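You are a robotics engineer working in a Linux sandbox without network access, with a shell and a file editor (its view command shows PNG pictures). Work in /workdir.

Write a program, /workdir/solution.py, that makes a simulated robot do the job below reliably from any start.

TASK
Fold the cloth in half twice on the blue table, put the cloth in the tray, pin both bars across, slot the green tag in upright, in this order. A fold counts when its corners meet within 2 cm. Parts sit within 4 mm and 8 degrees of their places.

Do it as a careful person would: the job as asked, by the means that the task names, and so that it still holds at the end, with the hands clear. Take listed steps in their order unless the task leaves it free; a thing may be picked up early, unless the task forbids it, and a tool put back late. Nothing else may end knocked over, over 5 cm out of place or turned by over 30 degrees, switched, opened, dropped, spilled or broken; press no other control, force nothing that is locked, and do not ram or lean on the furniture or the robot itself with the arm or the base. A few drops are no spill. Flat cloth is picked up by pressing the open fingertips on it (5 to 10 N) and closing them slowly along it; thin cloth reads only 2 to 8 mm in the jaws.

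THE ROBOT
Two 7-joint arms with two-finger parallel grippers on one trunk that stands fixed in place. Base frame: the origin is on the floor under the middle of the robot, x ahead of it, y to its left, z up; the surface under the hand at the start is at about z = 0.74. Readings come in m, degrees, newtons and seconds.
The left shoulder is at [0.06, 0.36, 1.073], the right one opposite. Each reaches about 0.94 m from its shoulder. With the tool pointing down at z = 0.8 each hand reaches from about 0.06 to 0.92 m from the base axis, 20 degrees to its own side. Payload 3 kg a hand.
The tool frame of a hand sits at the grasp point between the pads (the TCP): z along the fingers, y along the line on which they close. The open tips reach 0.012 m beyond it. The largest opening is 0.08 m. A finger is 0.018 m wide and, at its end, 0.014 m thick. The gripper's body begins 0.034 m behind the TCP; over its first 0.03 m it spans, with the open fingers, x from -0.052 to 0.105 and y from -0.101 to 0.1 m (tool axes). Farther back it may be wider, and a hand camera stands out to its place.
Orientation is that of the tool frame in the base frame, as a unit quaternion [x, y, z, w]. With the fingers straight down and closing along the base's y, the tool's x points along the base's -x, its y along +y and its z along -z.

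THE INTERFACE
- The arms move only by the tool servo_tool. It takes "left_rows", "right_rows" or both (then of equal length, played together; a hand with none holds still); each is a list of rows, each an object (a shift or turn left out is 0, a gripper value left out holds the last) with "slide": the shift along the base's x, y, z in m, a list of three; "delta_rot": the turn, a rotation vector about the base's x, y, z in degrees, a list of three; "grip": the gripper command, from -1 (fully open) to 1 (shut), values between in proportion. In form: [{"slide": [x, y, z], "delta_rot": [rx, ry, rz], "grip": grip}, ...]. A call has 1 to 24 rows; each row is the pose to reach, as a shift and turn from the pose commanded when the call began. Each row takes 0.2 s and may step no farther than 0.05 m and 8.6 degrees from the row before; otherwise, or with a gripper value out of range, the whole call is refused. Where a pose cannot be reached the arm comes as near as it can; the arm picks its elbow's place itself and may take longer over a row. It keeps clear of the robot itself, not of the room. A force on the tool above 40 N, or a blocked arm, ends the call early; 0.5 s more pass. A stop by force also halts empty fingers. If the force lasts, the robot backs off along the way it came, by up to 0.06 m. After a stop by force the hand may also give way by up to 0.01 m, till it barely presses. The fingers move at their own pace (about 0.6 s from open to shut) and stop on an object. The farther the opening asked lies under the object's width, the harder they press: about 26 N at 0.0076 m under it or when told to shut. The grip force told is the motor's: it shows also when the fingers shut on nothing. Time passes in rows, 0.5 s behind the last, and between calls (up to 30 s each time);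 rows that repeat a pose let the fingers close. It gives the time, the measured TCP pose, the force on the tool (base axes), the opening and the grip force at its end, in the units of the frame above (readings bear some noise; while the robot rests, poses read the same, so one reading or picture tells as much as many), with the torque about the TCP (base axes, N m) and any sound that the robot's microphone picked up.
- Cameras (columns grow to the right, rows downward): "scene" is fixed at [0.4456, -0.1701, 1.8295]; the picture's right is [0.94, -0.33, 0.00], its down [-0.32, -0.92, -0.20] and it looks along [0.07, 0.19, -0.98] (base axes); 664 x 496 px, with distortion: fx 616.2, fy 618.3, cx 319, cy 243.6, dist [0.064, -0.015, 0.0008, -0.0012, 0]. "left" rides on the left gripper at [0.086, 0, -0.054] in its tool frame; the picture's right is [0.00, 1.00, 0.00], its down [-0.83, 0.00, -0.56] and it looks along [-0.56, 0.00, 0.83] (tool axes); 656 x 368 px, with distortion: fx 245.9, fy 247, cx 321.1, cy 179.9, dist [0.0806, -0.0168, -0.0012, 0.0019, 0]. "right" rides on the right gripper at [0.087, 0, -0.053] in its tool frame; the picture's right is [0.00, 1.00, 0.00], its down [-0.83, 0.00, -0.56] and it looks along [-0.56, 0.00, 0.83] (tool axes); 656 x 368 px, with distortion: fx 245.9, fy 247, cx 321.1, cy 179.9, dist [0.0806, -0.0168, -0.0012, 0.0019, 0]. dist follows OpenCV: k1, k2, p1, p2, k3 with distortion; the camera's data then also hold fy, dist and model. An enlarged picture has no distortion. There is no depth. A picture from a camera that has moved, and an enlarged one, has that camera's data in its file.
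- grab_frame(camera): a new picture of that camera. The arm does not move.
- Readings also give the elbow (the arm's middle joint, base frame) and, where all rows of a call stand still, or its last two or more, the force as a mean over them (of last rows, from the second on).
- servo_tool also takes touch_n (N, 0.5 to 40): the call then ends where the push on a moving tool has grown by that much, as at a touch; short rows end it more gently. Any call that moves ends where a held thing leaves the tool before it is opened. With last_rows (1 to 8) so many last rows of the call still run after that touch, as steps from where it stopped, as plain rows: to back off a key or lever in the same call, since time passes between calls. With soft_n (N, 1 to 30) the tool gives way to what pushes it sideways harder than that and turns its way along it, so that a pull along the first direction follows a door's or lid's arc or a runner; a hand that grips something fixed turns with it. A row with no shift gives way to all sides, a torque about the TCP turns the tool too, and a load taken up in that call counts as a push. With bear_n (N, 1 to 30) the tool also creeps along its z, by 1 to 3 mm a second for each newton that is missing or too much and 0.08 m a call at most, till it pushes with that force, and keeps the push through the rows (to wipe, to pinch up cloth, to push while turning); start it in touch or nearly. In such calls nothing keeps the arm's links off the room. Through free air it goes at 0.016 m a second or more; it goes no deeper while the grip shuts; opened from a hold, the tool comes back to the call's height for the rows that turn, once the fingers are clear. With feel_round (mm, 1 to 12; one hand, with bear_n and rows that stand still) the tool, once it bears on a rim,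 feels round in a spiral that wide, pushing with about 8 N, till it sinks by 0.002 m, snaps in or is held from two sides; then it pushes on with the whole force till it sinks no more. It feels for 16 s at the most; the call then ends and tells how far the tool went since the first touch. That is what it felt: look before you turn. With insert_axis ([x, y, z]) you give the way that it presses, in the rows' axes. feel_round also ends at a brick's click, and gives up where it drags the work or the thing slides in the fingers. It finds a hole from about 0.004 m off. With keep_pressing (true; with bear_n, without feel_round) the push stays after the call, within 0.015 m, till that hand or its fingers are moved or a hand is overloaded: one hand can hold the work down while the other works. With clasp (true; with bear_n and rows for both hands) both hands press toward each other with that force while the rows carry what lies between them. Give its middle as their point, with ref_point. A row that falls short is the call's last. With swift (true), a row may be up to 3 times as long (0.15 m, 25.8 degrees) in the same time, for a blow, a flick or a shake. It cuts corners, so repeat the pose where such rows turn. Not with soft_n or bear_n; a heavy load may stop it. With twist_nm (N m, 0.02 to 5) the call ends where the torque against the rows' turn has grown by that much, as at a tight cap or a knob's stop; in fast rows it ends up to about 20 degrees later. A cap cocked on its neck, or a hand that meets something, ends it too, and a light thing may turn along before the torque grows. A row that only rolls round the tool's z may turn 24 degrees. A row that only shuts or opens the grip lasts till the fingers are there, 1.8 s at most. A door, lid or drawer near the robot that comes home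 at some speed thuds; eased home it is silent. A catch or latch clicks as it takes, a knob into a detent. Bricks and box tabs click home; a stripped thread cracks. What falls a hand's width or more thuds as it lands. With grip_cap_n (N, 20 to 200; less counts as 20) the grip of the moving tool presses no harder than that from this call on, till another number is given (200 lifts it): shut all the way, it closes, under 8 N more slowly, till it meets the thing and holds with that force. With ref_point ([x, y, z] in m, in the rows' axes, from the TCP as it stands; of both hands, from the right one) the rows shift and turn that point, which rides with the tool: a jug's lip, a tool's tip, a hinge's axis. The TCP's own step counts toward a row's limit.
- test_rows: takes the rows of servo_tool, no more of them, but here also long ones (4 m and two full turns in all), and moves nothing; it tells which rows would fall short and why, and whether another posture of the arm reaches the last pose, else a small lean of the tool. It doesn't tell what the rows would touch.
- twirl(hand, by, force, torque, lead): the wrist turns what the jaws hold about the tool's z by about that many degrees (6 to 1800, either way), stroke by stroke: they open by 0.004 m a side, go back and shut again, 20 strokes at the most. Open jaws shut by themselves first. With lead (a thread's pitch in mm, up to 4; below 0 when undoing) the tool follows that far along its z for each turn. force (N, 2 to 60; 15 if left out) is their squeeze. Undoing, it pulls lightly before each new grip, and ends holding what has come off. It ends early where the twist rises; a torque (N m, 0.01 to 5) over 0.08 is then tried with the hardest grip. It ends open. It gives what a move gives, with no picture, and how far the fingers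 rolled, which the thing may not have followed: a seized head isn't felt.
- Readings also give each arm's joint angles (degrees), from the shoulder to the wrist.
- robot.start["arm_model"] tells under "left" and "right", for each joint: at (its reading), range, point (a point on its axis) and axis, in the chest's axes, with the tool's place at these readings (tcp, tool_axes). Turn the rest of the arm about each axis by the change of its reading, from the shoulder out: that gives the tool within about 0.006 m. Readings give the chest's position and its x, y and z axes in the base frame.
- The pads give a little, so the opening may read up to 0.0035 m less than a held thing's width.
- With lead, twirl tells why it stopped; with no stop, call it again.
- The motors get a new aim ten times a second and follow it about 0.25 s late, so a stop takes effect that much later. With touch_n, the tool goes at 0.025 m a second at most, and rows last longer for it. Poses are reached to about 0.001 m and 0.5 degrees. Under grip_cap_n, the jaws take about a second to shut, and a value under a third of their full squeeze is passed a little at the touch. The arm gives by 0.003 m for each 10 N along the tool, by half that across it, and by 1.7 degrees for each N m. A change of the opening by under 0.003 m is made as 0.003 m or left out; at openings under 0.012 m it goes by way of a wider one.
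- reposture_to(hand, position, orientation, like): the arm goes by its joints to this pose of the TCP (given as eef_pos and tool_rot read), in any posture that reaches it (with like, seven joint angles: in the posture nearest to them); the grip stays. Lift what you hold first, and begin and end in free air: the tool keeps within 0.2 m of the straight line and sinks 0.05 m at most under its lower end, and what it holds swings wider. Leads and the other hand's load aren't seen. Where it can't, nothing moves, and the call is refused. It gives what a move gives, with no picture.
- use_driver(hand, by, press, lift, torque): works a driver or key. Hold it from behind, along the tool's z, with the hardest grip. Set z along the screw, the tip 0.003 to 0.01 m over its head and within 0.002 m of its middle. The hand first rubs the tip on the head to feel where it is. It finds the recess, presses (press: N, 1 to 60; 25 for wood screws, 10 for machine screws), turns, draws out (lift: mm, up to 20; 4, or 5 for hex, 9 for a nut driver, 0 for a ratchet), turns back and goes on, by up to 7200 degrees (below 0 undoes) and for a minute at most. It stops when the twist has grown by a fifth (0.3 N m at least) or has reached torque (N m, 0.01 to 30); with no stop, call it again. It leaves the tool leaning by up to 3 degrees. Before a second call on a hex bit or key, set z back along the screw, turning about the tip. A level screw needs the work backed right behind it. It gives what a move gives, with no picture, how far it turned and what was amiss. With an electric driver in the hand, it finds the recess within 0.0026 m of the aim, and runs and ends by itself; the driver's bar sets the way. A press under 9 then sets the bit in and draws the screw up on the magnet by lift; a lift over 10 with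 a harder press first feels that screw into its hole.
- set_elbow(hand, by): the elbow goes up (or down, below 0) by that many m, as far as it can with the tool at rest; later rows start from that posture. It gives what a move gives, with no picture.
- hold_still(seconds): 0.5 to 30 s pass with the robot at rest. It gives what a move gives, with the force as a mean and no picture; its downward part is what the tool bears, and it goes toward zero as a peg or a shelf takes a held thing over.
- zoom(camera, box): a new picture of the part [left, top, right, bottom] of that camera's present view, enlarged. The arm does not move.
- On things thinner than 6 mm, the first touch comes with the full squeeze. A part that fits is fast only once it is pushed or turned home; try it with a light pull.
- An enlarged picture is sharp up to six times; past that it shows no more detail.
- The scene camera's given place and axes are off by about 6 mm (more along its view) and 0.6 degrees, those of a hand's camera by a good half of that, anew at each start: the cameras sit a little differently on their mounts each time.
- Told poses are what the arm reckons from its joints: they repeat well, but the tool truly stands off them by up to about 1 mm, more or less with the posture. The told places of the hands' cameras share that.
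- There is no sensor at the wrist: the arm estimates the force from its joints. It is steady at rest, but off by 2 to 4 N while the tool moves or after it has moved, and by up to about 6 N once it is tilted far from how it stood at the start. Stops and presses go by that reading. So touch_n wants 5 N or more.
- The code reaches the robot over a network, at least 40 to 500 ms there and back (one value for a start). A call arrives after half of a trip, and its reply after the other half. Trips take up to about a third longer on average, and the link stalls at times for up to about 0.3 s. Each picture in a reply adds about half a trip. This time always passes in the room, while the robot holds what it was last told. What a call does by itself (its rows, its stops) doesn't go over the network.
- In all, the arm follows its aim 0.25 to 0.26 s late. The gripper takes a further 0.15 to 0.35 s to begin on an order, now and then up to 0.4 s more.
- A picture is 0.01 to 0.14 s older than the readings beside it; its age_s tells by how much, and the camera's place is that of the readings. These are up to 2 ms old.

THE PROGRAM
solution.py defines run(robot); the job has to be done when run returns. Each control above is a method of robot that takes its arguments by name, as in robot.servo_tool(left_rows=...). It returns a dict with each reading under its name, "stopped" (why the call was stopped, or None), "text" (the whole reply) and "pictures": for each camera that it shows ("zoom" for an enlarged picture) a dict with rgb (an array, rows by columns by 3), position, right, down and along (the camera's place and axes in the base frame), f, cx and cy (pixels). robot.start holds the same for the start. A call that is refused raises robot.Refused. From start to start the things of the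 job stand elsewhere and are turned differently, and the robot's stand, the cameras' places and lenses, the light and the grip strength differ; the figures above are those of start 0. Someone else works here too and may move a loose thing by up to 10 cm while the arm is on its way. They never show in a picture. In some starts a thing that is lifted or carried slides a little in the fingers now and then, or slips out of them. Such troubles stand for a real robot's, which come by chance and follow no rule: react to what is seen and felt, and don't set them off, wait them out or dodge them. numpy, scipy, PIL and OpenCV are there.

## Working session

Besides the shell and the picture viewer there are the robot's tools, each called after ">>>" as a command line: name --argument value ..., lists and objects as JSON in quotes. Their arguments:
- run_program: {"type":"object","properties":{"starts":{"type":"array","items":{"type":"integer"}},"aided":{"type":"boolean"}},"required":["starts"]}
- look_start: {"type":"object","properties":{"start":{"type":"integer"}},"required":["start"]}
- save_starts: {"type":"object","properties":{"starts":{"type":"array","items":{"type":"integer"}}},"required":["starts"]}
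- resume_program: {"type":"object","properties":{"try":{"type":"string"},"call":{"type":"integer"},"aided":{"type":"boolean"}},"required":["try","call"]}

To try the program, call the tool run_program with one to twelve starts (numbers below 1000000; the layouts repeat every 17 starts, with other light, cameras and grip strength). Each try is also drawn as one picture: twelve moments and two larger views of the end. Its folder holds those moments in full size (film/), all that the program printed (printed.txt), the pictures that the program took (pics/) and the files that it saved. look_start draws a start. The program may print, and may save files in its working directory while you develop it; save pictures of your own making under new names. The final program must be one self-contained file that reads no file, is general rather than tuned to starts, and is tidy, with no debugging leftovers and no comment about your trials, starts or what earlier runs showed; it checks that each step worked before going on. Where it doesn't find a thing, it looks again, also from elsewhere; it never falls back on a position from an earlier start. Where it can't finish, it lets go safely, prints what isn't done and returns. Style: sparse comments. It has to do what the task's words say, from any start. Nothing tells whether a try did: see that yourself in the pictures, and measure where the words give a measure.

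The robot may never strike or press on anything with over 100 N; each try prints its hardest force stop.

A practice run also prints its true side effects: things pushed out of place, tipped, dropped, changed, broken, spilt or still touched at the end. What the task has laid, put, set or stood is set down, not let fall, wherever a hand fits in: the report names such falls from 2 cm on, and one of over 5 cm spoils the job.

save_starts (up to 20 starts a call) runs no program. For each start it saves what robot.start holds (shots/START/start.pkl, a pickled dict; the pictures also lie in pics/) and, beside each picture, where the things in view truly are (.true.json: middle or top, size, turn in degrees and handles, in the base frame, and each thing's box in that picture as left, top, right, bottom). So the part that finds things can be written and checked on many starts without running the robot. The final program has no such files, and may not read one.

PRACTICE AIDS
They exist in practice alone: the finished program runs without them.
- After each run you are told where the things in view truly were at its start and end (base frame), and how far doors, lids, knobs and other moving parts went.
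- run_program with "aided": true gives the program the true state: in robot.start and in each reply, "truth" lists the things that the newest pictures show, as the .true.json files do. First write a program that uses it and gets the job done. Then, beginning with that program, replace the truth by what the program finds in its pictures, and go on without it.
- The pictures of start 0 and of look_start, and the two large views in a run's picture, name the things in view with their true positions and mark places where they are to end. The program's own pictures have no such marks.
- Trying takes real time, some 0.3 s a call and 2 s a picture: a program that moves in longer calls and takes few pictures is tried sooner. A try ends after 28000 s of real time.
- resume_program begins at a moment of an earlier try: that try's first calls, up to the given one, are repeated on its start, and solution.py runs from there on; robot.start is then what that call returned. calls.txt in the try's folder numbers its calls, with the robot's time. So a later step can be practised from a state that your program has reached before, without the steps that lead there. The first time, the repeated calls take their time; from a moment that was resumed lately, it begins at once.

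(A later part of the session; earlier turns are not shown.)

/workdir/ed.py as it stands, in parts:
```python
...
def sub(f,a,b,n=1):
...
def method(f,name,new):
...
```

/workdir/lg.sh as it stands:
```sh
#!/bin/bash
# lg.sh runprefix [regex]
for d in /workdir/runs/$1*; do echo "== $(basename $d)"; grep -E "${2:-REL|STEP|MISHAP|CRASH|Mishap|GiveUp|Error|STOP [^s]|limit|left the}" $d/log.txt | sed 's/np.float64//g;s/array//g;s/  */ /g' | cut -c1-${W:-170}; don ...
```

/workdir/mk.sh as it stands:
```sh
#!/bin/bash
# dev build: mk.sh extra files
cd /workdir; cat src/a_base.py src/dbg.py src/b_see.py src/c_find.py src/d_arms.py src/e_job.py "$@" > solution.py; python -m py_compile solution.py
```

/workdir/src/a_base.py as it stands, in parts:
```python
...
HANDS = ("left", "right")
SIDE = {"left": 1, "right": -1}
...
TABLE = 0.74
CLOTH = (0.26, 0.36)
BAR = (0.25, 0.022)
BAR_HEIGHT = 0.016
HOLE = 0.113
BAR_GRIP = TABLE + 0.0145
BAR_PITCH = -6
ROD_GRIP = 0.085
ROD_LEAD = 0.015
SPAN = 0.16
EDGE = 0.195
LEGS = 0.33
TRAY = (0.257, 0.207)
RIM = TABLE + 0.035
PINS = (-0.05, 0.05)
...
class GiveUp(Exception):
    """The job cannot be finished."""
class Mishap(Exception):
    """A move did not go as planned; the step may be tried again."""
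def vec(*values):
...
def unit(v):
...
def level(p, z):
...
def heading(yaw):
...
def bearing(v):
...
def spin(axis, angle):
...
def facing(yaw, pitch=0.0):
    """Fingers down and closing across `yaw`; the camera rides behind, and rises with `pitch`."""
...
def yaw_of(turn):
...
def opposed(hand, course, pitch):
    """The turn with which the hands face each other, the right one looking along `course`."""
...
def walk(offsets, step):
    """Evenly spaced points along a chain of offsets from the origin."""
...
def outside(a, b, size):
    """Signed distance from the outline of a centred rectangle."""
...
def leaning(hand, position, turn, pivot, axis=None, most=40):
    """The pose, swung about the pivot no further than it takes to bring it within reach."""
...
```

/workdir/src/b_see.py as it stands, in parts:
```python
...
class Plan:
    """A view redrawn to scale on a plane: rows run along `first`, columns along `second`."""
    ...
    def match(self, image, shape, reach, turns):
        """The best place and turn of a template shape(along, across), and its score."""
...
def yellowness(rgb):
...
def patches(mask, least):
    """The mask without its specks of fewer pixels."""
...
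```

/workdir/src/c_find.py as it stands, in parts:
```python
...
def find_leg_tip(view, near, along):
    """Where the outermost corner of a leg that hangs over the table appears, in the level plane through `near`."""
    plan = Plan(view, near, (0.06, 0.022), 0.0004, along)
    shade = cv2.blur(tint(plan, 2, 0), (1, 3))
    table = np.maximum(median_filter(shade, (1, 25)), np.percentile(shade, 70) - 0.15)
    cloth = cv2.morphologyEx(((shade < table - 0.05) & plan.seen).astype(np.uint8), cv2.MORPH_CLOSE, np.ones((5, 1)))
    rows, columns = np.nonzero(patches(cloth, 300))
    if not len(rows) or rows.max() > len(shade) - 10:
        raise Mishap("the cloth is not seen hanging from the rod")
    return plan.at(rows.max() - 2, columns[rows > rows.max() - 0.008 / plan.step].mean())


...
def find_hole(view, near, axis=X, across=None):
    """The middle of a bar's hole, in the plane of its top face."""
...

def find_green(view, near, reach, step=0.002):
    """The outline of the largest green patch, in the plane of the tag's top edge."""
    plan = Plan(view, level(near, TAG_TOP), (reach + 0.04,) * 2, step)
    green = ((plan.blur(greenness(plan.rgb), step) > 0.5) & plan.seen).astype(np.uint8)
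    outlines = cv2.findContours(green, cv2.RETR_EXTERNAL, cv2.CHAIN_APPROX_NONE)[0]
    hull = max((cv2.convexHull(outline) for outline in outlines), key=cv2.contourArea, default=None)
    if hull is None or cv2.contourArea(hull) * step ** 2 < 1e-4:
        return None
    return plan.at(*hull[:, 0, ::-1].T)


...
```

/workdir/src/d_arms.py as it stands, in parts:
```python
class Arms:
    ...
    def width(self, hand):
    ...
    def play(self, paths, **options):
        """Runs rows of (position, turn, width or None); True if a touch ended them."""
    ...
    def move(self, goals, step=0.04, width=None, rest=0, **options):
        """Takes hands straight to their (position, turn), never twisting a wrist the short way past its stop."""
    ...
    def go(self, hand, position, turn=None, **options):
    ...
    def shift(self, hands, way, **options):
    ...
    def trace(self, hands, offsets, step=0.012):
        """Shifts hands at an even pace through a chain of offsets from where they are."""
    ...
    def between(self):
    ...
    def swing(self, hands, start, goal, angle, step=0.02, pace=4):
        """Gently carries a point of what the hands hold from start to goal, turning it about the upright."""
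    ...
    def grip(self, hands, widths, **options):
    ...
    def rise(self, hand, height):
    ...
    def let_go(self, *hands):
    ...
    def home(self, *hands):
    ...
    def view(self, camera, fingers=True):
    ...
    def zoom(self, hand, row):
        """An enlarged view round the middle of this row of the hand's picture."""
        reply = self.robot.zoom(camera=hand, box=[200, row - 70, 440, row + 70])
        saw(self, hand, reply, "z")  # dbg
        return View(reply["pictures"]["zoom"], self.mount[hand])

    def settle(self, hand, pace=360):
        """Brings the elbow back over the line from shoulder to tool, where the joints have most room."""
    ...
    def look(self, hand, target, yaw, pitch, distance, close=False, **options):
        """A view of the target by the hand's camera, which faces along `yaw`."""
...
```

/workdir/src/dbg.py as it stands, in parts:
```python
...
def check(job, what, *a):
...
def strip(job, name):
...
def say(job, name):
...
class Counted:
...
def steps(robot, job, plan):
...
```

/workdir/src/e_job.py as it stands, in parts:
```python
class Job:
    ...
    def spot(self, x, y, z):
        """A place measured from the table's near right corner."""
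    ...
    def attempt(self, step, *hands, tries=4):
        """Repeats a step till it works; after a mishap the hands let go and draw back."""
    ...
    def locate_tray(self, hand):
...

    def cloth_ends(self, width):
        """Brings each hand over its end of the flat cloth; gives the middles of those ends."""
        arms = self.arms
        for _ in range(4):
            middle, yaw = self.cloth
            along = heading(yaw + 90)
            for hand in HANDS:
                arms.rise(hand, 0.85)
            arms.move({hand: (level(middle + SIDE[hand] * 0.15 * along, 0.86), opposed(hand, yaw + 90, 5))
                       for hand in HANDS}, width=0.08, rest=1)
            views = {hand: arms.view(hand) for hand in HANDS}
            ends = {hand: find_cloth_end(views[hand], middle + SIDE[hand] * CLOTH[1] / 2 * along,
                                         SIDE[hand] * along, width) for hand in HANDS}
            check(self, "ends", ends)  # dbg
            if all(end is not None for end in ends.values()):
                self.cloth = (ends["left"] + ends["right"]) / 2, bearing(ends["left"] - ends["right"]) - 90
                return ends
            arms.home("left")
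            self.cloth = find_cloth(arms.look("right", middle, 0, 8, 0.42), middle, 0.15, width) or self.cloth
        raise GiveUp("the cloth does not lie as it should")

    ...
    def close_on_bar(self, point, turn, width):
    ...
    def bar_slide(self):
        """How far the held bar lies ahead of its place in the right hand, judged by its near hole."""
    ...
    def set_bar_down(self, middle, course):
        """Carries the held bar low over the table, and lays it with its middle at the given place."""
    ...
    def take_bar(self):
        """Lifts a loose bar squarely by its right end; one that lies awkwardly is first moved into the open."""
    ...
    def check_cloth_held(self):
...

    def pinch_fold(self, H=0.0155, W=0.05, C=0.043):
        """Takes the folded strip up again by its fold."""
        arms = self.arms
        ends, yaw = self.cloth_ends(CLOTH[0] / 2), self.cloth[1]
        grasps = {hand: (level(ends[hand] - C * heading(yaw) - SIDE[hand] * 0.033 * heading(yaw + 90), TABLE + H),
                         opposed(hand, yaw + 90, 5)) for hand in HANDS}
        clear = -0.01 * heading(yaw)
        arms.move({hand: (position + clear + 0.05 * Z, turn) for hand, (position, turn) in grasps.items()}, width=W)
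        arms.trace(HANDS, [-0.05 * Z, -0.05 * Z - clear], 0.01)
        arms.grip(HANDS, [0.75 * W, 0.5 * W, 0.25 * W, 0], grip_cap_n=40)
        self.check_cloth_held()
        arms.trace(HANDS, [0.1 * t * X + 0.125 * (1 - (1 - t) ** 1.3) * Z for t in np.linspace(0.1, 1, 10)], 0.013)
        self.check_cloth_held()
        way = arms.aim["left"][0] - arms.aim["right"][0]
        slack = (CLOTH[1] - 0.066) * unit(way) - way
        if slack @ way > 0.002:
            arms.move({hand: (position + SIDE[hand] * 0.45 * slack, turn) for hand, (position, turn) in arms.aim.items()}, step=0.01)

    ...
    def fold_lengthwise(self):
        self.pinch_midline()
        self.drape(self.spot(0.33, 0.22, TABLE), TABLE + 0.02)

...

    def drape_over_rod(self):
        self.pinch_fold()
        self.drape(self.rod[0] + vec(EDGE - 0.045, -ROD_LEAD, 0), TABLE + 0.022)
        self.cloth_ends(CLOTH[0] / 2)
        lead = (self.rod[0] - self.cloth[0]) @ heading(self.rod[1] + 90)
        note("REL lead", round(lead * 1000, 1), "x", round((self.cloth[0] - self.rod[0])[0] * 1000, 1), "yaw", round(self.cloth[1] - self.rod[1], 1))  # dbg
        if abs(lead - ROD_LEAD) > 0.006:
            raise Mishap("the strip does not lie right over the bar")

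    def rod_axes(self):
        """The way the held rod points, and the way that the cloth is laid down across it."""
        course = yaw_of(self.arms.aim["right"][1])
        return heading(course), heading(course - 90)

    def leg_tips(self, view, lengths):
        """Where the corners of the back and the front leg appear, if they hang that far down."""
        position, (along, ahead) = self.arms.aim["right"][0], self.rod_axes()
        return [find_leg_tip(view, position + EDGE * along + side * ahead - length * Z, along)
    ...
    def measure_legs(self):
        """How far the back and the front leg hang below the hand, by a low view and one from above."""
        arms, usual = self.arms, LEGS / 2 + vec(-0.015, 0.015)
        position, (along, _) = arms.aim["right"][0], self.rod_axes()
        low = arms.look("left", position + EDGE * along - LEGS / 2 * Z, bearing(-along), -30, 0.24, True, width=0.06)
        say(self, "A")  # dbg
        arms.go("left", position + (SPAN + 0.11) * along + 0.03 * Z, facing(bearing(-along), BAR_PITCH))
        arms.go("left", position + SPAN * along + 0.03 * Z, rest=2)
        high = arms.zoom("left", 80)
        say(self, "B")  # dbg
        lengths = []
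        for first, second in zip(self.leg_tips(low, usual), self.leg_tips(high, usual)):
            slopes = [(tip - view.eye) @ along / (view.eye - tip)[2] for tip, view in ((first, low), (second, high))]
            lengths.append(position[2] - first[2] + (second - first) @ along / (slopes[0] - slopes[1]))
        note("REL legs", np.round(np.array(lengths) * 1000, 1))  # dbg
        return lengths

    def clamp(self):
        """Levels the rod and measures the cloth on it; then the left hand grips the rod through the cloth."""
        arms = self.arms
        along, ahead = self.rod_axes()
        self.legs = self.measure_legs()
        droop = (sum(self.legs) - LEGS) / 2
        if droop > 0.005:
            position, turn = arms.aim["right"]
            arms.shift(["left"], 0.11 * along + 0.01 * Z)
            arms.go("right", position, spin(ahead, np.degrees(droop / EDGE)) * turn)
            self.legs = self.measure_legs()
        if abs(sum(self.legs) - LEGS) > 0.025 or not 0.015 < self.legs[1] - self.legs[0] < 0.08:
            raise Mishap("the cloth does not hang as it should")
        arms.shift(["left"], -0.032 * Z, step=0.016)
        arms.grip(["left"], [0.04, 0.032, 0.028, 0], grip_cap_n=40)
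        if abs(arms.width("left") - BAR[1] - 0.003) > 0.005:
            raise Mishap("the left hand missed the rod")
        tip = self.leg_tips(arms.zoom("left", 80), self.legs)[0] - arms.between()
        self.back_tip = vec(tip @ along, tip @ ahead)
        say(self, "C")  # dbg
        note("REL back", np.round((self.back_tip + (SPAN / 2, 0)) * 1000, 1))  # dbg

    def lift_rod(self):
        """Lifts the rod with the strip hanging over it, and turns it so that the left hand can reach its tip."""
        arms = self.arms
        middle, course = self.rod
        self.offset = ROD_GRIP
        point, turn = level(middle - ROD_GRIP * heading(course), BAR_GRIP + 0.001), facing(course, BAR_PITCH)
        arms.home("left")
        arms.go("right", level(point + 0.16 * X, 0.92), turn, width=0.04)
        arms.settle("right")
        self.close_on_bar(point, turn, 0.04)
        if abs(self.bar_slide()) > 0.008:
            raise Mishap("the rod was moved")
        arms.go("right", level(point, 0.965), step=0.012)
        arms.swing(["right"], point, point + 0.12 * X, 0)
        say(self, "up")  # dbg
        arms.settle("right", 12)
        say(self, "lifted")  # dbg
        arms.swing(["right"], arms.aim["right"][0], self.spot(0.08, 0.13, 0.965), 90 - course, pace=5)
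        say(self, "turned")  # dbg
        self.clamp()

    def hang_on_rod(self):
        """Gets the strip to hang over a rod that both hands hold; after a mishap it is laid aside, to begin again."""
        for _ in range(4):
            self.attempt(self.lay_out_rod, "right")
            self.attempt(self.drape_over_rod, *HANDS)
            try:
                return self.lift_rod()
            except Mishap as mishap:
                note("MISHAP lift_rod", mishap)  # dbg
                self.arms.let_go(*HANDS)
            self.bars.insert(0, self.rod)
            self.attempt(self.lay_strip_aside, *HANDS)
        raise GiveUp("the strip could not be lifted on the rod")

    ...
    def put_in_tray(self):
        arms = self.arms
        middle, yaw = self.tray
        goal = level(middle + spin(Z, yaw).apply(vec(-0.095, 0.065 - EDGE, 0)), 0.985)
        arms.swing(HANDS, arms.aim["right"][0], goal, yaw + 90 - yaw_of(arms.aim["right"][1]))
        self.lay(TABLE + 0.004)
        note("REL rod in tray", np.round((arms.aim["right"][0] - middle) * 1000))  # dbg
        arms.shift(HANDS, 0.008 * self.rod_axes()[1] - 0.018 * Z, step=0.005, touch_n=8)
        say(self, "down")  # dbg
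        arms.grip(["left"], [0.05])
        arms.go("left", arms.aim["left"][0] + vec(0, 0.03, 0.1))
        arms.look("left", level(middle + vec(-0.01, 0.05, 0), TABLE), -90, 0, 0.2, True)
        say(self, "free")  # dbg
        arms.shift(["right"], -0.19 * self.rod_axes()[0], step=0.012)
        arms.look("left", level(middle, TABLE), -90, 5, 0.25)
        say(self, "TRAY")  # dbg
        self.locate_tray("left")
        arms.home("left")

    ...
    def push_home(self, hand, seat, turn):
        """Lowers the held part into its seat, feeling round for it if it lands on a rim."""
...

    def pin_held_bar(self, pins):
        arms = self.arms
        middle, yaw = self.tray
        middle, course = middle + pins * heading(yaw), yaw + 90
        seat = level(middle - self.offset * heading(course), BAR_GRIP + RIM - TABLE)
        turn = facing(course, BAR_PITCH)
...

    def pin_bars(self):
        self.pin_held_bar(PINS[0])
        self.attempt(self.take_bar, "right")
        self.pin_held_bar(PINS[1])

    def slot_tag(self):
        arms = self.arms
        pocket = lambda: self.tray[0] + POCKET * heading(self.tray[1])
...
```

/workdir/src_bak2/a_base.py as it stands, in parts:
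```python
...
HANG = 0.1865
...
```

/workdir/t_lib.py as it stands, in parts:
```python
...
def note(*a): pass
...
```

```bash
cd /workdir; python3 - <<'E'
from ed import *
sub(F,'rows.max() - 2, columns','rows.max() - 1, columns')
sub(B,'ROD_LEAD = 0.015','ROD_LEAD = 0.017')
sub(F,'def find_green(','''def find_rod(view, near, course):
    """The middle and heading of a bar of which only the near end shows from under the cloth."""
    def shape(a, b):
        d = np.maximum(-a, np.abs(b) - BAR[1] / 2) / 0.006
        return -d * np.exp(-d * d) * (a < 0.07)

    plan = Plan(view, near - 0.1 * heading(course), (0.15, 0.13), 0.0015, heading(course))
    end, course, score = plan.match(yellowness(plan.rgb), shape, 0.075, range(-30, 31))
    note("  rod score", round(score, 2))  # dbg
    hole = find_hole(view, end + 0.012 * heading(course), heading(course)) if score > 0.25 else None
    return None if hole is None else (hole + HOLE * heading(course), course)


def is_pinned(view, middle, course):
    """Whether both ends of a bar lie on the rim at this place, judged by its far top edge in a slanted view."""
    plan = Plan(view, level(middle, RIM + BAR_HEIGHT), (0.04, 0.15), 0.0005, heading(course - 90))
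    yellow = patches((yellowness(plan.rgb) > 0.5) & plan.seen, 2000)
    rows, columns = np.nonzero(yellow)
    if not len(rows):
        return False
    across, along = (rows - plan.half[0]) * plan.step, (columns - plan.half[1]) * plan.step
    edges = [across[np.abs(along - end * 0.09) < 0.008].max(initial=-1) - BAR[1] / 2 for end in (-1, 1)]
    note("REL pinned", np.round(np.array([*edges, along.min() + BAR[0] / 2, along.max() - BAR[0] / 2]) * 1000, 1))  # dbg
    return np.abs([*edges, (along.min() + along.max()) / 2]).max() < 0.005


def find_green(''')
sub(A,'''        reply = self.robot.zoom(camera=hand, box=[200, row - 70, 440, row + 70])''','''        reply = self.robot.zoom(camera=hand, box=[200, row - 70, 440, row + 70])''')
s=open(J).read().replace('zoom("left", 80)','zoom("left", 70)'); open(J,'w').write(s)
sub(J,'    def cloth_ends(','''    def locate_rod(self):
        """Finds the bar that lies under the cloth by its bare end."""
        middle, course = self.rod
        for yaw, distance in ((course, 0.28), (course, 0.36), (course + 40, 0.3)):
            found = find_rod(self.arms.look("right", middle, yaw, 5, distance, width=0.08), middle, course)
            if found:
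                self.rod = found
                check(self, "bar", *found)  # dbg
                return
        raise GiveUp("the bar under the cloth is not to be seen")

    def cloth_ends(''')
method(J,'pinch_fold','''
    def pinch_fold(self, ends):
        """Takes the folded strip up again by its fold, sliding the fingers up to it from outside."""
        arms, yaw = self.arms, self.cloth[1]
        across, along = heading(yaw), heading(yaw + 90)
        arms.move({hand: (level(ends[hand] - 0.056 * across - SIDE[hand] * 0.033 * along, TABLE + 0.068),
                          opposed(hand, yaw + 90, 5)) for hand in HANDS}, width=0.04)
        arms.trace(HANDS, [-0.05 * Z, 0.01 * across - 0.05 * Z], 0.01)
        arms.grip(HANDS, [0.03, 0.02, 0.01, 0], grip_cap_n=40)
        self.check_cloth_held()
        arms.trace(HANDS, [0.1 * t * across + 0.123 * (1 - (1 - t) ** 1.3) * Z for t in np.linspace(0.1, 1, 10)], 0.013)
        self.check_cloth_held()
        way = arms.aim["left"][0] - arms.aim["right"][0]
        slack = (CLOTH[1] - 0.066) * unit(way) - way
        if slack @ way > 0.002:
            arms.move({hand: (position + SIDE[hand] * 0.45 * slack, turn)
                       for hand, (position, turn) in arms.aim.items()}, step=0.01)
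''')
method(J,'drape','''
    def drape(self, middle, yaw):
        """Lays the cloth that hangs by its fold down as a strip, trailing the hems so that none curls."""
        arms, paths = self.arms, {}
        start = level(middle + 0.1 * heading(yaw), TABLE + 0.14)
        arms.swing(HANDS, arms.between(), start, yaw + 90 - bearing(arms.aim["left"][0] - arms.between()), pace=3)
        chain = spin(Z, yaw).apply([(0, 0, -0.012), (-0.045, 0, -0.026), (-0.08, 0, -0.037), (-0.15, 0, -0.119)])
        for hand, (position, _) in arms.aim.items():
            paths[hand] = [(*leaning(hand, point, opposed(hand, yaw + 90, 5), point), None)
                           for point in position + walk(chain, 0.01)]
        self.cloth = middle, yaw
        arms.play(paths)
        arms.grip(HANDS, [0.04, 0.04])
        arms.shift(HANDS, 0.1 * Z, step=0.025)
        strip(self, "draped")  # dbg
''')
sub(J,'self.drape(self.spot(0.33, 0.22, TABLE), TABLE + 0.02)','self.drape(self.spot(0.23, 0.22, TABLE), 0)')
method(J,'drape_over_rod','''
    def drape_over_rod(self):
        """Lays the strip across the rod, a little off its middle, till it lies so."""
        aim, bias = vec(EDGE - ROD_GRIP - CLOTH[0] / 4, -ROD_LEAD, 0), vec(0.005, 0, 0)
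        for again in range(5):
            ends = self.cloth_ends(CLOTH[0] / 2)
            middle, course = self.rod
            miss = spin(Z, -course).apply(self.cloth[0] - middle) - aim
            note("REL strip miss", np.round(miss[:2] * 1000, 1), "yaw", round(self.cloth[1] - course, 1))  # dbg
            if abs(miss[0]) < 0.012 and abs(miss[1]) < 0.004 and abs(self.cloth[1] - course) < 4:
                return
            bias -= 0.5 * np.clip(miss, -0.01, 0.01) * (again > 0)
            self.pinch_fold(ends)
            self.drape(middle + spin(Z, course).apply(aim + bias), course)
            self.locate_rod()
        raise GiveUp("the strip does not come to lie right over the bar")
''')
method(J,'clamp','''
    def clamp(self):
        """Levels the rod and measures the cloth on it; then the left hand grips the rod through the cloth."""
        arms = self.arms
        along, ahead = self.rod_axes()
        self.legs = self.measure_legs()
        droop = (sum(self.legs) - LEGS) / 2
        if 0.005 < droop < 0.04:
            position, turn = arms.aim["right"]
            arms.shift(["left"], 0.11 * along + 0.01 * Z)
            arms.go("right", position, spin(ahead, np.degrees(droop / EDGE)) * turn)
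            self.legs = self.measure_legs()
        if abs(sum(self.legs) - LEGS) > 0.03:
            raise Mishap("the cloth does not hang as it should")
        arms.shift(["left"], -0.032 * Z, step=0.016)
        arms.grip(["left"], [0.04, 0.032, 0.028, 0], grip_cap_n=40)
        if abs(arms.width("left") - BAR[1] - 0.003) > 0.005:
            raise Mishap("the left hand missed the rod")
        tip = self.leg_tips(arms.zoom("left", 70), self.legs)[0] - arms.between()
        self.back_tip = vec(tip @ along, tip @ ahead)
        say(self, "C")  # dbg
        note("REL back", np.round((self.back_tip + (SPAN / 2, 0)) * 1000, 1))  # dbg

    def grip_rod(self):
        arms = self.arms
        middle, course = self.rod
        self.offset = ROD_GRIP
        point, turn = level(middle - ROD_GRIP * heading(course), BAR_GRIP + 0.001), facing(course, BAR_PITCH)
        arms.home("left")
        arms.go("right", level(middle + 0.07 * heading(course), 0.92), turn, width=0.04)
        arms.settle("right")
        self.close_on_bar(point, turn, 0.04)
        if abs(self.bar_slide()) > 0.008:
            raise Mishap("the rod was moved")
''')
method(J,'lift_rod','''
    def lift_strip(self):
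        """Lifts the rod with the strip hanging over it."""
        arms = self.arms
        self.drape_over_rod()
        try:
            self.grip_rod()
            arms.go("right", level(arms.aim["right"][0], HANG), step=0.012)
        except Mishap:
            arms.let_go("right")
            self.locate_rod()
            raise
''')
method(J,'hang_on_rod','''
    def present_rod(self):
        """Brings the cloth on the rod over the bare table, where the left hand can take the rod's tip."""
        arms = self.arms
        arms.swing(["right"], arms.aim["right"][0], self.spot(0.08, 0.13, HANG), 90 - yaw_of(arms.aim["right"][1]), pace=5)
        say(self, "turned")  # dbg
        self.attempt(self.clamp, "left")

    def hang_on_rod(self):
        arms = self.arms
        self.attempt(self.lay_out_rod, "right")
        self.attempt(self.lift_strip, *HANDS)
        arms.swing(["right"], np.zeros(3), 0.12 * X, 0)
        say(self, "lifted")  # dbg
        arms.settle("right", 12)
        say(self, "settled")  # dbg
        self.present_rod()
''')
method(J,'lay_strip_aside','')
sub(B,'LEGS = 0.33\n','LEGS = 0.33\nHANG = 0.965\n')
method(J,'pin_held_bar','''
    def pin_bar(self, pins):
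        """Sets a loose bar on the pair of pins that stands this far from the tray's middle."""
        arms = self.arms
        self.take_bar()
        self.locate_tray("left")
        arms.home("left")
        middle, course = self.tray[0] + pins * heading(self.tray[1]), self.tray[1] + 90
        above, turn = BAR_GRIP + RIM - TABLE + 0.045, facing(course, BAR_PITCH)
        arms.rise("right", above)
        arms.go("right", level(middle - self.offset * heading(course), above), turn, rest=1)
        slide = self.bar_slide()
        if abs(slide) < 0.008:
            seat = level(middle - (self.offset + slide) * heading(course), above - 0.045)
            arms.go("right", seat + 0.03 * Z, step=0.01)
            if self.push_home("right", seat, turn):
                arms.grip(["right"], [0.034, 0.034])
                if is_pinned(arms.look("right", level(middle, RIM), course - 90, -10, 0.27, width=0.08), middle, course):
                    return
                self.close_on_bar(seat, turn, 0.04)
            arms.rise("right", above)
        self.set_bar_down(self.spot(0.1, 0.21, TABLE), 90)
        raise Mishap("the bar did not go onto its pins")
''')
method(J,'pin_bars','''
    def pin_bars(self):
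        with suppress(Mishap):
            self.set_bar_down(self.spot(0.1, 0.21, TABLE), 90)
        for pins in PINS:
            self.attempt(lambda: self.pin_bar(pins), "right", tries=5)
''')
sub(J,'''        say(self, "TRAY")  # dbg
        self.locate_tray("left")
''','''        say(self, "TRAY")  # dbg
''')
sub(J,'''        self.clamp()

    def put_in_tray''','''        self.attempt(self.clamp, "left")

    def put_in_tray''')
E
cat > dev/r2.py <<'E'


def run(robot):
    robot = Counted(robot); job = Job(robot); arms = job.arms
    A = lambda n, *h: (n, lambda: job.attempt(getattr(job, n), *h))
    P = lambda n: (n, getattr(job, n))
    try:
        steps(robot, job, [P("prepare"), A("fold_lengthwise", *HANDS), P("hang_on_rod"), P("fold_crosswise"), P("take_up_again"), P("put_in_tray"), P("pin_bars"), P("slot_tag")])
        say(job, "END")
    except Exception:
        import traceback; note("CRASH", traceback.format_exc()[-500:].replace("\n", " | "))
E
./mk.sh dev/r2.py
```

```text
(no output)
```

>>> run_program --starts '[3,6]' --aided true

```text
start 3: the program ran to its end; ended at 459 s after 227 calls; force stops 0; side effects: none; picture: runs/083_start3/film.png
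truly, at the start (base frame, m): cloth middle [0.554, -0.097, 0.741], its own corners [[0.432, 0.098, 0.741], [0.409, -0.261, 0.742], [0.667, -0.287, 0.741], [0.691, 0.072, 0.741]], 100% lying open; blue table top [0.699, 0.365, 0.74], turned -90.0 degrees; tray top [0.595, 0.265, 0.744], turned -90.0 degrees; keeper bar middle [0.845, -0.051, 0.748], turned 90.0 degrees; keeper bar middle [0.786, -0.096, 0.748], turned -88.0 degrees; green tag middle [0.755, 0.08, 0.78], turned -90.0 degrees; tray middle [0.589, 0.265, 0.767], turned -90.0 degrees; binding roll middle [0.51, 0.465, 0.756], turned 90.0 degrees; swatch pad middle [0.65, 0.465, 0.752], turned -180.0 degrees; brown mailer right inner wall middle [0.57, 0.564, 0.741], turned to 0.0 degrees (shut 90.0, open 0.0); leaflet middle [0.893, 0.375, 0.873], turned -90.0 degrees; brown mailer right wall top middle [0.57, 0.595, 0.741], turned to 0.0 degrees (shut 90.0, open 0.0); red tag middle [0.815, 0.08, 0.78], turned -90.0 degrees
truly, at the end (base frame, m): cloth middle [0.636, 0.254, 0.75], its own corners [[0.556, 0.32, 0.748], [0.548, 0.31, 0.747], [0.552, 0.321, 0.745], [0.562, 0.319, 0.75]], 27% lying open; blue table top [0.699, 0.365, 0.74], turned -90.0 degrees; tray top [0.595, 0.262, 0.744], turned -90.0 degrees; keeper bar middle [0.545, 0.262, 0.783], turned 89.0 degrees; keeper bar middle [0.646, 0.261, 0.783], turned -90.0 degrees; green tag middle [0.46, 0.264, 0.779], turned -90.0 degrees; tray middle [0.589, 0.262, 0.767], turned -90.0 degrees; binding roll middle [0.51, 0.465, 0.756], turned 90.0 degrees; swatch pad middle [0.65, 0.465, 0.752], turned -180.0 degrees; blue t-shirt middle [0.514, -0.694, 0.786], its own corners (two of the hem, then the upper outer ends) [[0.612, -0.736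, 0.742], [0.58, -0.718, 0.741], [0.611, -0.654, 0.77], [0.61, -0.668, 0.744]], the middle of its top edge [0.455, -0.673, 0.819], 13% lying open; brown mailer right inner wall middle [0.57, 0.564, 0.741], turned to 0.0 degrees (shut 90.0, open 0.0); brown mailer right wall top middle [0.57, 0.595, 0.741], turned to 0.0 degrees (shut 90.0, open 0.0); brown mailer right front ear middle [0.478, 0.632, 0.741], turned to -0.0 degrees (shut 90.0, open 0.0); brown mailer right outer wall middle [0.57, 0.628, 0.741], turned to 0.0 degrees (shut 90.0, open 0.0); red tag middle [0.815, 0.08, 0.78], turned -90.0 degrees
truly, parts that move: brown mailer right inner wall turns from 90 (shut) to 0 (open) degrees: 0 at the start, 0 to 0 on the way, 0 at the end; brown mailer right wall top turns from 90 (shut) to 0 (open) degrees: 0 at the start, 0 to 0 on the way, 0 at the end; brown mailer right front ear turns from 90 (shut) to 0 (open) degrees: -0 at the start, -0 to -0 on the way, -0 at the end; brown mailer right outer wall turns from 90 (shut) to 0 (open) degrees: 0 at the start, 0 to 0 on the way, 0 at the end; brown mailer front wall turns from 90 (shut) to 0 (open) degrees: 0 at the start, 0 to 0 on the way, 0 at the end; brown mailer right back ear turns from 90 (shut) to 0 (open) degrees: 0 at the start, 0 to 0 on the way, 0 at the end

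start 6: the program ran to its end; ended at 448 s after 249 calls; force stops 1, the hardest at 40 N; side effects: none; picture: runs/083_start6/film.png
truly, at the start (base frame, m): cloth middle [0.506, -0.116, 0.741], its own corners [[0.37, 0.07, 0.741], [0.373, -0.29, 0.742], [0.633, -0.297, 0.741], [0.63, 0.062, 0.741]], 100% lying open; blue table top [0.649, 0.315, 0.74], turned -90.0 degrees; tray top [0.545, 0.215, 0.744], turned -90.0 degrees; keeper bar middle [0.694, -0.161, 0.748], turned -91.0 degrees; keeper bar middle [0.815, -0.198, 0.748], turned -94.0 degrees; green tag middle [0.705, 0.03, 0.78], turned -90.0 degrees; tray middle [0.539, 0.215, 0.767], turned -90.0 degrees; red tag middle [0.765, 0.03, 0.78], turned -90.0 degrees; binding roll middle [0.46, 0.415, 0.756], turned 90.0 degrees; swatch pad middle [0.6, 0.415, 0.752], turned -180.0 degrees; leaflet middle [0.843, 0.325, 0.873], turned -90.0 degrees
truly, at the end (base frame, m): cloth middle [0.562, 0.23, 0.75], its own corners [[0.492, 0.296, 0.747], [0.477, 0.279, 0.747], [0.475, 0.29, 0.745], [0.488, 0.299, 0.748]], 26% lying open; blue table top [0.649, 0.315, 0.74], turned -90.0 degrees; tray top [0.545, 0.215, 0.744], turned -90.0 degrees; keeper bar middle [0.596, 0.214, 0.783], turned -90.0 degrees; keeper bar middle [0.496, 0.216, 0.783], turned -90.0 degrees; green tag middle [0.409, 0.215, 0.779], turned -90.0 degrees; tray middle [0.54, 0.215, 0.767], turned -90.0 degrees; binding roll middle [0.46, 0.415, 0.756], turned 90.0 degrees; swatch pad middle [0.6, 0.415, 0.752], turned -180.0 degrees; blue t-shirt middle [0.464, -0.744, 0.786], its own corners (two of the hem, then the upper outer ends) [[0.562, -0.786, 0.742], [0.53, -0.768, 0.741], [0.561, -0.704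, 0.77], [0.56, -0.718, 0.744]], the middle of its top edge [0.405, -0.723, 0.819], 13% lying open; brown mailer right inner wall middle [0.52, 0.514, 0.741], turned to 0.0 degrees (shut 90.0, open 0.0); brown mailer right wall top middle [0.52, 0.545, 0.741], turned to 0.0 degrees (shut 90.0, open 0.0); brown mailer right front ear middle [0.428, 0.582, 0.741], turned to -0.0 degrees (shut 90.0, open 0.0); brown mailer right outer wall middle [0.52, 0.578, 0.741], turned to 0.0 degrees (shut 90.0, open 0.0); red tag middle [0.765, 0.03, 0.78], turned -90.0 degrees
truly, parts that move: brown mailer right front ear turns from 90 (shut) to 0 (open) degrees: -0 at the start, -0 to -0 on the way, -0 at the end; brown mailer right inner wall turns from 90 (shut) to 0 (open) degrees: 0 at the start, 0 to 0 on the way, 0 at the end; brown mailer right wall top turns from 90 (shut) to 0 (open) degrees: 0 at the start, 0 to 0 on the way, 0 at the end; brown mailer right outer wall turns from 90 (shut) to 0 (open) degrees: 0 at the start, 0 to 0 on the way, 0 at the end; brown mailer front wall turns from 90 (shut) to 0 (open) degrees: 0 at the start, 0 to 0 on the way, 0 at the end; brown mailer right back ear turns from 90 (shut) to 0 (open) degrees: 0 at the start, 0 to 0 on the way, 0 at the end; brown mailer back wall turns from 90 (shut) to 0 (open) degrees: -0 at the start, -0 to -0 on the way, -0 at the end
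```

```bash
cd /workdir; W=600 ./lg.sh 083 "REL|STEP|MISHAP|CRASH|hem|STOP [^s]|settle|seat|ERR (tray|tag|bar)|HELD|in hand|rod score"
```

```text
== 083_start3
 0.0 STEP prepare call 0
 3.7 mv r [ 419.9 -503.7 1050. ] w80.0 F[0 2 0] J[-21 -27 0 149 0 58 -22] STOP settle
 3.7 ERR tray [3.3 2.3] -0.03
 27.6 mv l [ 419.8 504. 1049.9] w80.0 F[ 1 -2 -1] J[-21 -27 0 149 0 58 -22] STOP settle
 41.1 ERR tray [3.3 2.3] -0.03
 41.1 ERR tag [-55. -30.] 0.0
 41.1 STEP fold_lengthwise call 20
 80.0 REL draped L [ 2. 9. -2.] R [-4. 9. -1.] from rod None top 0.756
 80.0 STEP hang_on_rod call 33
 91.5 ERR bar [-0.3 1. ] -0.1
 120.2 ERR bar [0.6 0.5] 0.1
 129.4 in hand [ 0.5 -0. -0. ]
 129.4 HELD keeper bar [84.1 -0.1 -6.1] yaw -0.2 tilt 0 [0.74, 0.756]
 148.0 mv r [509.8 -79.9 919.6] w40.6 F[1 0 0] J[ 24 8 8 135 -8 32 39] STOP settle
 149.6 ERR bar [0.9 0.6] -0.2
 154.7 REL strip miss [140.5 16.5] yaw 0.1
 181.5 REL draped L [ 3. 9. -2.] R [-3. 9. -1.] from rod [111. -17. -14.] top 0.77
 185.3 mv r [ 431.1 -109.1 943.7] w80.0 F[0 1 0] J[ 12 -4 21 142 4 46 14] STOP out of reach
 185.3 STOP ['right hand out of reach, approached as far as the arm can: row 10 (row 10: the arm would meet the other arm; short by 0.004 m and 2.0 degrees)'] [[12.5, -3.6, 21.2, 142.3, 3.7, 46.1, 14.3]]
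 185.3 MISHAP lift_strip out of reach
 191.7 REL strip miss [3.4 0.3] yaw 0.2
 207.3 in hand [-0.25 1. 0. ]
 207.3 HELD keeper bar [84.4 0.1 -7.2] yaw 0.2 tilt 0 [0.74, 0.756]
 215.3 REL lifted x -29 -24 16 21 | u 200 196 189 201 | L 135 151 178 183 | GAP 69 top 0.976 p19
 215.3 REL settled x -29 -24 16 21 | u 200 196 189 201 | L 135 151 178 183 | GAP 69 top 0.976 p19
 223.1 REL turned x -30 -25 16 21 | u 199 195 189 201 | L 136 151 178 182 | GAP 69 top 0.976 p19
 227.1 REL A x -30 -25 17 21 | u 199 195 189 201 | L 135 151 179 183 | GAP 70 top 0.976 p20
 230.8 REL B x -30 -25 17 21 | u 199 195 189 201 | L 136 151 178 182 | GAP 69 top 0.976 p21
 230.8 REL legs [150.9 182.7]
 235.6 REL C x -46 -38 13 23 | u 203 198 189 202 | L 129 148 177 181 | GAP 86 top 0.976 p22
 235.6 REL back [197. -37.9]
 235.6 STEP fold_crosswise call 110
 240.2 REL drag x -43 -41 -25 -23 | u 205 198 188 200 | L 129 148 162 163 | GAP 41 top 0.916 p22
 241.9 hem [528.2 28.6 741. ] [526.2 28.6 741. ]
 241.9 REL hover x -44 -37 -5 -4 | u 204 200 188 200 | L 129 148 162 163 | GAP 54 top 0.916 p23
 241.9 REL miss 33.1 1.6
 245.8 REL laid x -102 -105 -110 -108 | u 203 202 187 200 | L 67 68 70 71 | GAP 18 top 0.825 p23
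 247.6 REL down x -117 -129 -132 -131 | u 202 201 186 199 | L 19 21 23 24 | GAP 22 top 0.781 p23
 253.8 REL TABLE x -119 -130 -133 -131 | u 203 201 185 199 | L 17 19 21 22 | GAP 23 top 0.779 p24
 253.8 STEP take_up_again call 121
 259.2 ERR tray [-0.1 1. ] 0.02
 264.2 REL pushed x -144 -155 -158 -158 | u 202 201 186 199 | L 21 23 25 26 | GAP 22 top 0.78 p25
 272.5 REL A x -28 -30 14 17 | u 206 200 189 196 | L 135 150 179 185 | GAP 68 top 0.974 p26
 276.1 REL B x -28 -30 14 17 | u 206 200 189 197 | L 135 150 179 185 | GAP 68 top 0.974 p27
 276.1 REL legs [148. 183.]
 280.6 REL C x -24 -27 14 16 | u 207 201 191 198 | L 135 151 178 184 | GAP 65 top 0.976 p28
 280.6 REL back [202.6 -25.7]
 280.6 STEP put_in_tray call 137
 292.3 REL drag x -25 -25 -37 -35 | u 207 201 187 196 | L 134 150 163 163 | GAP 37 top 0.92 p28
 294.1 hem [539.28 330.99 745. ] [538.88 330.99 745. ]
 294.1 REL hover x -20 -21 -13 -13 | u 207 201 188 196 | L 135 151 162 163 | GAP 34 top 0.92 p29
 294.1 REL miss 12.9 -7.6
 296.8 hem [552.48 322.99 745. ] [550.08 322.99 745. ]
 296.8 REL hover x -21 -22 -3 -1 | u 208 202 194 204 | L 135 151 163 164 | GAP 36 top 0.92 p30
 296.8 REL miss 23.1 -0.4
 300.4 REL laid x -92 -90 -96 -91 | u 199 201 193 203 | L 63 64 65 67 | GAP 11 top 0.824 p30
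 300.4 REL rod in tray [ 49. -145. 38.]
 301.8 REL down x -94 -92 -97 -92 | u 199 201 193 203 | L 62 63 64 66 | GAP 11 top 0.822 p30
 306.0 REL free x -93 -91 -97 -92 | u 199 201 193 203 | L 62 63 64 66 | GAP 11 top 0.819 p31
 312.9 REL TRAY x -82 -88 -96 -92 | u 390 391 382 392 | L 60 62 63 65 | GAP 16 top 0.778 p32
 319.1 mv l [ 419.9 504. 1050.3] w80.0 F[-1 -2 -1] J[-21 -27 -1 149 0 58 -22] STOP settle
 319.1 STEP pin_bars call 158
 334.8 ERR bar [0.7 1. ] 0.4
 343.9 in hand [ 2. -0.5 -0. ]
 343.9 HELD keeper bar [83.7 0.2 -5.5] yaw -0.5 tilt 0 [0.74, 0.756]
 349.6 ERR tray [ 0.7 -0.1] -0.46
 357.6 in hand [ 0. -0.5 0. ]
 357.6 HELD keeper bar [84.1 0.1 -5.4] yaw -0.4 tilt 0 [0.82, 0.836]
 362.5 seat [-0.64 0.5 -1.1 ]
 368.9 REL pinned [ 2. 1. -2. -1.5]
 372.9 ERR bar [0.3 0.8] -0.3
 382.0 in hand [ 1. -1. -0.]
 382.0 HELD keeper bar [84.7 0.1 -6.7] yaw 0.6 tilt 0 [0.74, 0.756]
 387.6 ERR tray [1. 1.4] -0.44
 395.8 in hand [ 0.25 -0.25 -0. ]
 395.8 HELD keeper bar [84.7 0.8 -6.3] yaw 0.2 tilt 0 [0.82, 0.836]
 400.9 seat [ 0.55 -0.02 0.4 ]
 407.6 REL pinned [ 3.5 1. -1. 0. ]
 407.6 STEP slot_tag call 206
 417.7 mv r [ 419.9 -504.3 1050.2] w80.0 F[1 1 1] J[-22 -27 0 149 0 58 -22] STOP settle
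 421.1 ERR tray [1.3 0.8] -0.42
 425.4 ERR tag [0.8 0. ] -1.9
 442.8 HELD green tag [ -0.7 -0.2 -22.8] yaw -0.2 tilt 0 [0.785, 0.856]
 445.1 seat [ 0.82 -1.28 31.3 ]
 451.6 seat [-0.28 -0.78 0.1 ]
 458.7 REL slotted (([-2.2 , 0.03, 40. ]), -91.84761026599459)
 458.7 REL END x -824 -825 -815 -826 | u 140 134 126 130 | L 300 302 303 305 | GAP 17 top 0.778 p47
== 083_start6
 0.0 STEP prepare call 0
 4.2 mv l [ 419.8 504.1 1049.5] w80.1 F[0 0 1] J[-21 -27 0 149 0 58 -22] STOP settle
 5.6 mv r [ 420.2 -504. 1050.4] w80.1 F[-1 -2 1] J[-21 -27 0 149 0 58 -22] STOP settle
 5.6 ERR tray [9. 6.] 0.49
 25.6 mv l [ 419.9 504.1 1049.6] w80.1 F[0 0 2] J[-21 -27 0 149 0 57 -22] STOP settle
 37.9 ERR tray [9. 6.] 0.49
 37.9 ERR tag [-20.5 -26.4] 0.0
 37.9 STEP fold_lengthwise call 21
 70.0 REL draped L [ 2. 10. -2.] R [-4. 8. -1.] from rod None top 0.757
 70.0 STEP hang_on_rod call 34
 80.4 ERR bar [1.5 1.1] -0.4
 88.6 MISHAP lay_out_rod stopped in row 1 (right hand): the force on the tool passed its limit at 40 N (the readings are from after the stop); the commanded pose is now the measured one
 96.3 ERR bar [1.8 1.4] -0.4
 104.9 in hand [ 1. -1.25 0. ]
 104.9 HELD keeper bar [83.5 1.6 -6.2] yaw 0.3 tilt 0 [0.74, 0.756]
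 122.0 mv r [ 461. -127.8 920.1] w40.6 F[-2 -1 0] J[ 40 -2 -9 148 -7 29 36] STOP settle
 123.5 ERR bar [2.6 1.1] 0.2
 127.7 REL strip miss [137.9 14.9] yaw 0.3
 151.4 REL draped L [ 6. 8. -2.] R [-3. 8. -1.] from rod [115. -19. -14.] top 0.77
 155.1 mv r [ 384.4 -156.7 943.9] w80.1 F[ 0 -1 -1] J[ 38 -14 -6 154 0 44 15] STOP out of reach
 155.1 STOP ['right hand out of reach, approached as far as the arm can: row 11 (row 11: the arm would meet the other arm; short by 0.018 m and 9.0 degrees)'] [[37.7, -14.1, -6.2, 154.3, -0.1, 44.5, 15.2]]
 155.1 MISHAP lift_strip out of reach
 160.8 REL strip miss [ 8.9 -0.2] yaw -1.4
 176.3 in hand [-2.25 1. -0. ]
 176.3 HELD keeper bar [82.5 -1. -7.5] yaw -0.2 tilt 0 [0.74, 0.756]
 183.8 REL lifted x -28 -24 18 23 | u 198 194 189 201 | L 136 152 179 184 | GAP 70 top 0.976 p18
 183.8 REL settled x -28 -24 18 23 | u 198 194 189 201 | L 136 152 179 184 | GAP 70 top 0.976 p18
 191.3 REL turned x -30 -26 16 21 | u 198 194 189 200 | L 136 152 180 185 | GAP 71 top 0.976 p18
 195.3 REL A x -30 -27 16 21 | u 198 194 189 200 | L 137 152 180 185 | GAP 70 top 0.975 p19
 198.3 REL B x -31 -27 16 20 | u 198 194 189 200 | L 137 152 180 185 | GAP 70 top 0.975 p20
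 198.3 REL legs [151.8 183.2]
 203.2 REL C x -41 -36 13 26 | u 202 195 190 201 | L 132 151 179 184 | GAP 85 top 0.976 p21
 203.2 REL back [196.2 -40.5]
 203.2 STEP fold_crosswise call 104
 207.7 REL drag x -40 -35 -32 -25 | u 203 196 188 202 | L 131 151 164 164 | GAP 37 top 0.916 p21
 209.4 hem [483. -16.2 741. ] [477. -16.2 741. ]
 209.4 REL hover x -37 -32 -7 -1 | u 204 197 189 203 | L 132 152 163 164 | GAP 48 top 0.916 p22
 209.4 REL miss 36.5 5.6
 211.6 hem [479.8 -9.4 741. ] [475. -9.4 741. ]
 211.6 REL hover x -37 -33 -12 -7 | u 204 198 184 198 | L 132 151 164 164 | GAP 45 top 0.916 p23
 211.6 REL miss 31.9 1.2
 215.6 REL laid x -102 -113 -116 -111 | u 204 200 183 198 | L 68 70 70 72 | GAP 25 top 0.824 p23
 217.3 REL down x -119 -132 -134 -129 | u 204 201 183 198 | L 18 21 21 23 | GAP 26 top 0.783 p23
 222.9 REL TABLE x -119 -131 -134 -128 | u 205 201 183 198 | L 19 21 21 23 | GAP 26 top 0.783 p24
 222.9 STEP take_up_again call 117
 227.5 ERR tray [0.8 0.1] -0.04
 231.9 REL pushed x -142 -155 -158 -155 | u 206 202 186 200 | L 19 21 22 24 | GAP 26 top 0.778 p25
 240.5 REL A x -25 -24 17 17 | u 201 195 182 193 | L 150 163 191 195 | GAP 62 top 0.967 p26
 243.5 REL B x -26 -25 16 16 | u 202 196 182 193 | L 150 162 190 194 | GAP 62 top 0.967 p27
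 243.5 REL legs [160.6 194.6]
 247.3 REL A x -26 -25 17 18 | u 211 205 193 204 | L 137 150 179 182 | GAP 63 top 0.974 p28
 250.3 REL B x -27 -26 16 17 | u 212 206 193 204 | L 137 150 179 182 | GAP 63 top 0.974 p29
 250.3 REL legs [147.6 167.9]
 254.7 REL C x -30 -26 17 20 | u 212 207 197 207 | L 134 148 175 180 | GAP 68 top 0.977 p30
 254.7 REL back [208.6 -30.2]
 254.7 STEP put_in_tray call 140
 266.3 REL drag x -33 -37 -48 -49 | u 212 206 193 205 | L 135 147 147 149 | GAP 27 top 0.906 p30
 268.0 hem [476.68 290.53 745. ] [476.68 290.53 745. ]
 268.0 REL hover x -18 -11 -27 -28 | u 211 207 194 206 | L 137 147 147 149 | GAP 22 top 0.906 p31
 268.0 REL miss 4.0 -3.2
 271.9 REL laid x -82 -80 -96 -98 | u 214 211 195 206 | L 64 65 66 68 | GAP 24 top 0.824 p31
 271.9 REL rod in tray [ 27. -130. 38.]
 273.3 REL down x -90 -89 -104 -106 | u 214 211 194 205 | L 45 47 47 49 | GAP 24 top 0.806 p31
 277.2 REL free x -89 -88 -103 -105 | u 214 210 194 205 | L 46 48 48 50 | GAP 24 top 0.803 p32
 283.2 REL TRAY x -91 -87 -103 -105 | u 405 402 385 396 | L 47 48 48 50 | GAP 23 top 0.774 p33
 287.3 STEP pin_bars call 158
 301.9 ERR bar [2.5 1.7] 0.0
 310.3 in hand [ 0.75 -1. -0. ]
 310.3 HELD keeper bar [83.3 1.2 -6. ] yaw 0.2 tilt 0 [0.74, 0.756]
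 315.4 ERR tray [0.9 0.1] 0.02
 320.0 MISHAP <lambda> stopped in row 2 (right hand): the held thing left the tool; the commanded pose is now the measured one
 325.9 ERR bar [2.6 0.9] -0.5
 334.3 in hand [ 1.5 -0.75 -0. ]
 334.3 HELD keeper bar [84.3 1.1 -6.2] yaw 0.4 tilt 0 [0.74, 0.756]
 339.4 ERR tray [1.1 0.1] 0.29
 347.4 in hand [ 1. -1.25 -0. ]
 347.4 HELD keeper bar [83.7 0.9 -5.8] yaw 0.5 tilt 0 [0.82, 0.837]
 350.6 seat [ 0.9 0.25 19.6 ]
 355.8 seat [ 0.4 4.35 -0.5 ]
 362.0 REL pinned [3. 3.5 2.5 3.5]
 375.5 ERR bar [1.9 1.9] -0.2
 383.7 in hand [-0.75 -1. 0. ]
 383.7 HELD keeper bar [82.8 1.4 -6.7] yaw 0.2 tilt 0 [0.74, 0.756]
 388.8 ERR tray [1.6 0.1] -0.02
 396.8 in hand [-0.5 -1.5 0. ]
 396.8 HELD keeper bar [82.2 1. -7.1] yaw 0.2 tilt 0 [0.819, 0.836]
 401.5 seat [ 0.5 -0.13 0.5 ]
 407.4 REL pinned [3.5 3.5 0.5 1.5]
 407.4 STEP slot_tag call 230
 415.8 mv r [ 420.7 -504.4 1050.2] w80.1 F[-2 -1 1] J[-21 -27 0 149 0 58 -22] STOP settle
 419.0 ERR tray [ 0.4 -0. ] 0.17
 422.9 ERR tag [0.5 0.1] -1.8
 437.7 HELD green tag [ -0.5 -0.8 -20.6] yaw 0.3 tilt 0 [0.785, 0.855]
 441.8 seat [-0.63 0.43 -1.8 ]
 447.9 REL slotted (([-2. , 0.21, 40. ]), -90.45835645800038)
 447.9 REL END x -803 -800 -783 -794 | u 69 73 58 56 | L 302 303 303 305 | GAP 23 top 0.774 p55
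```

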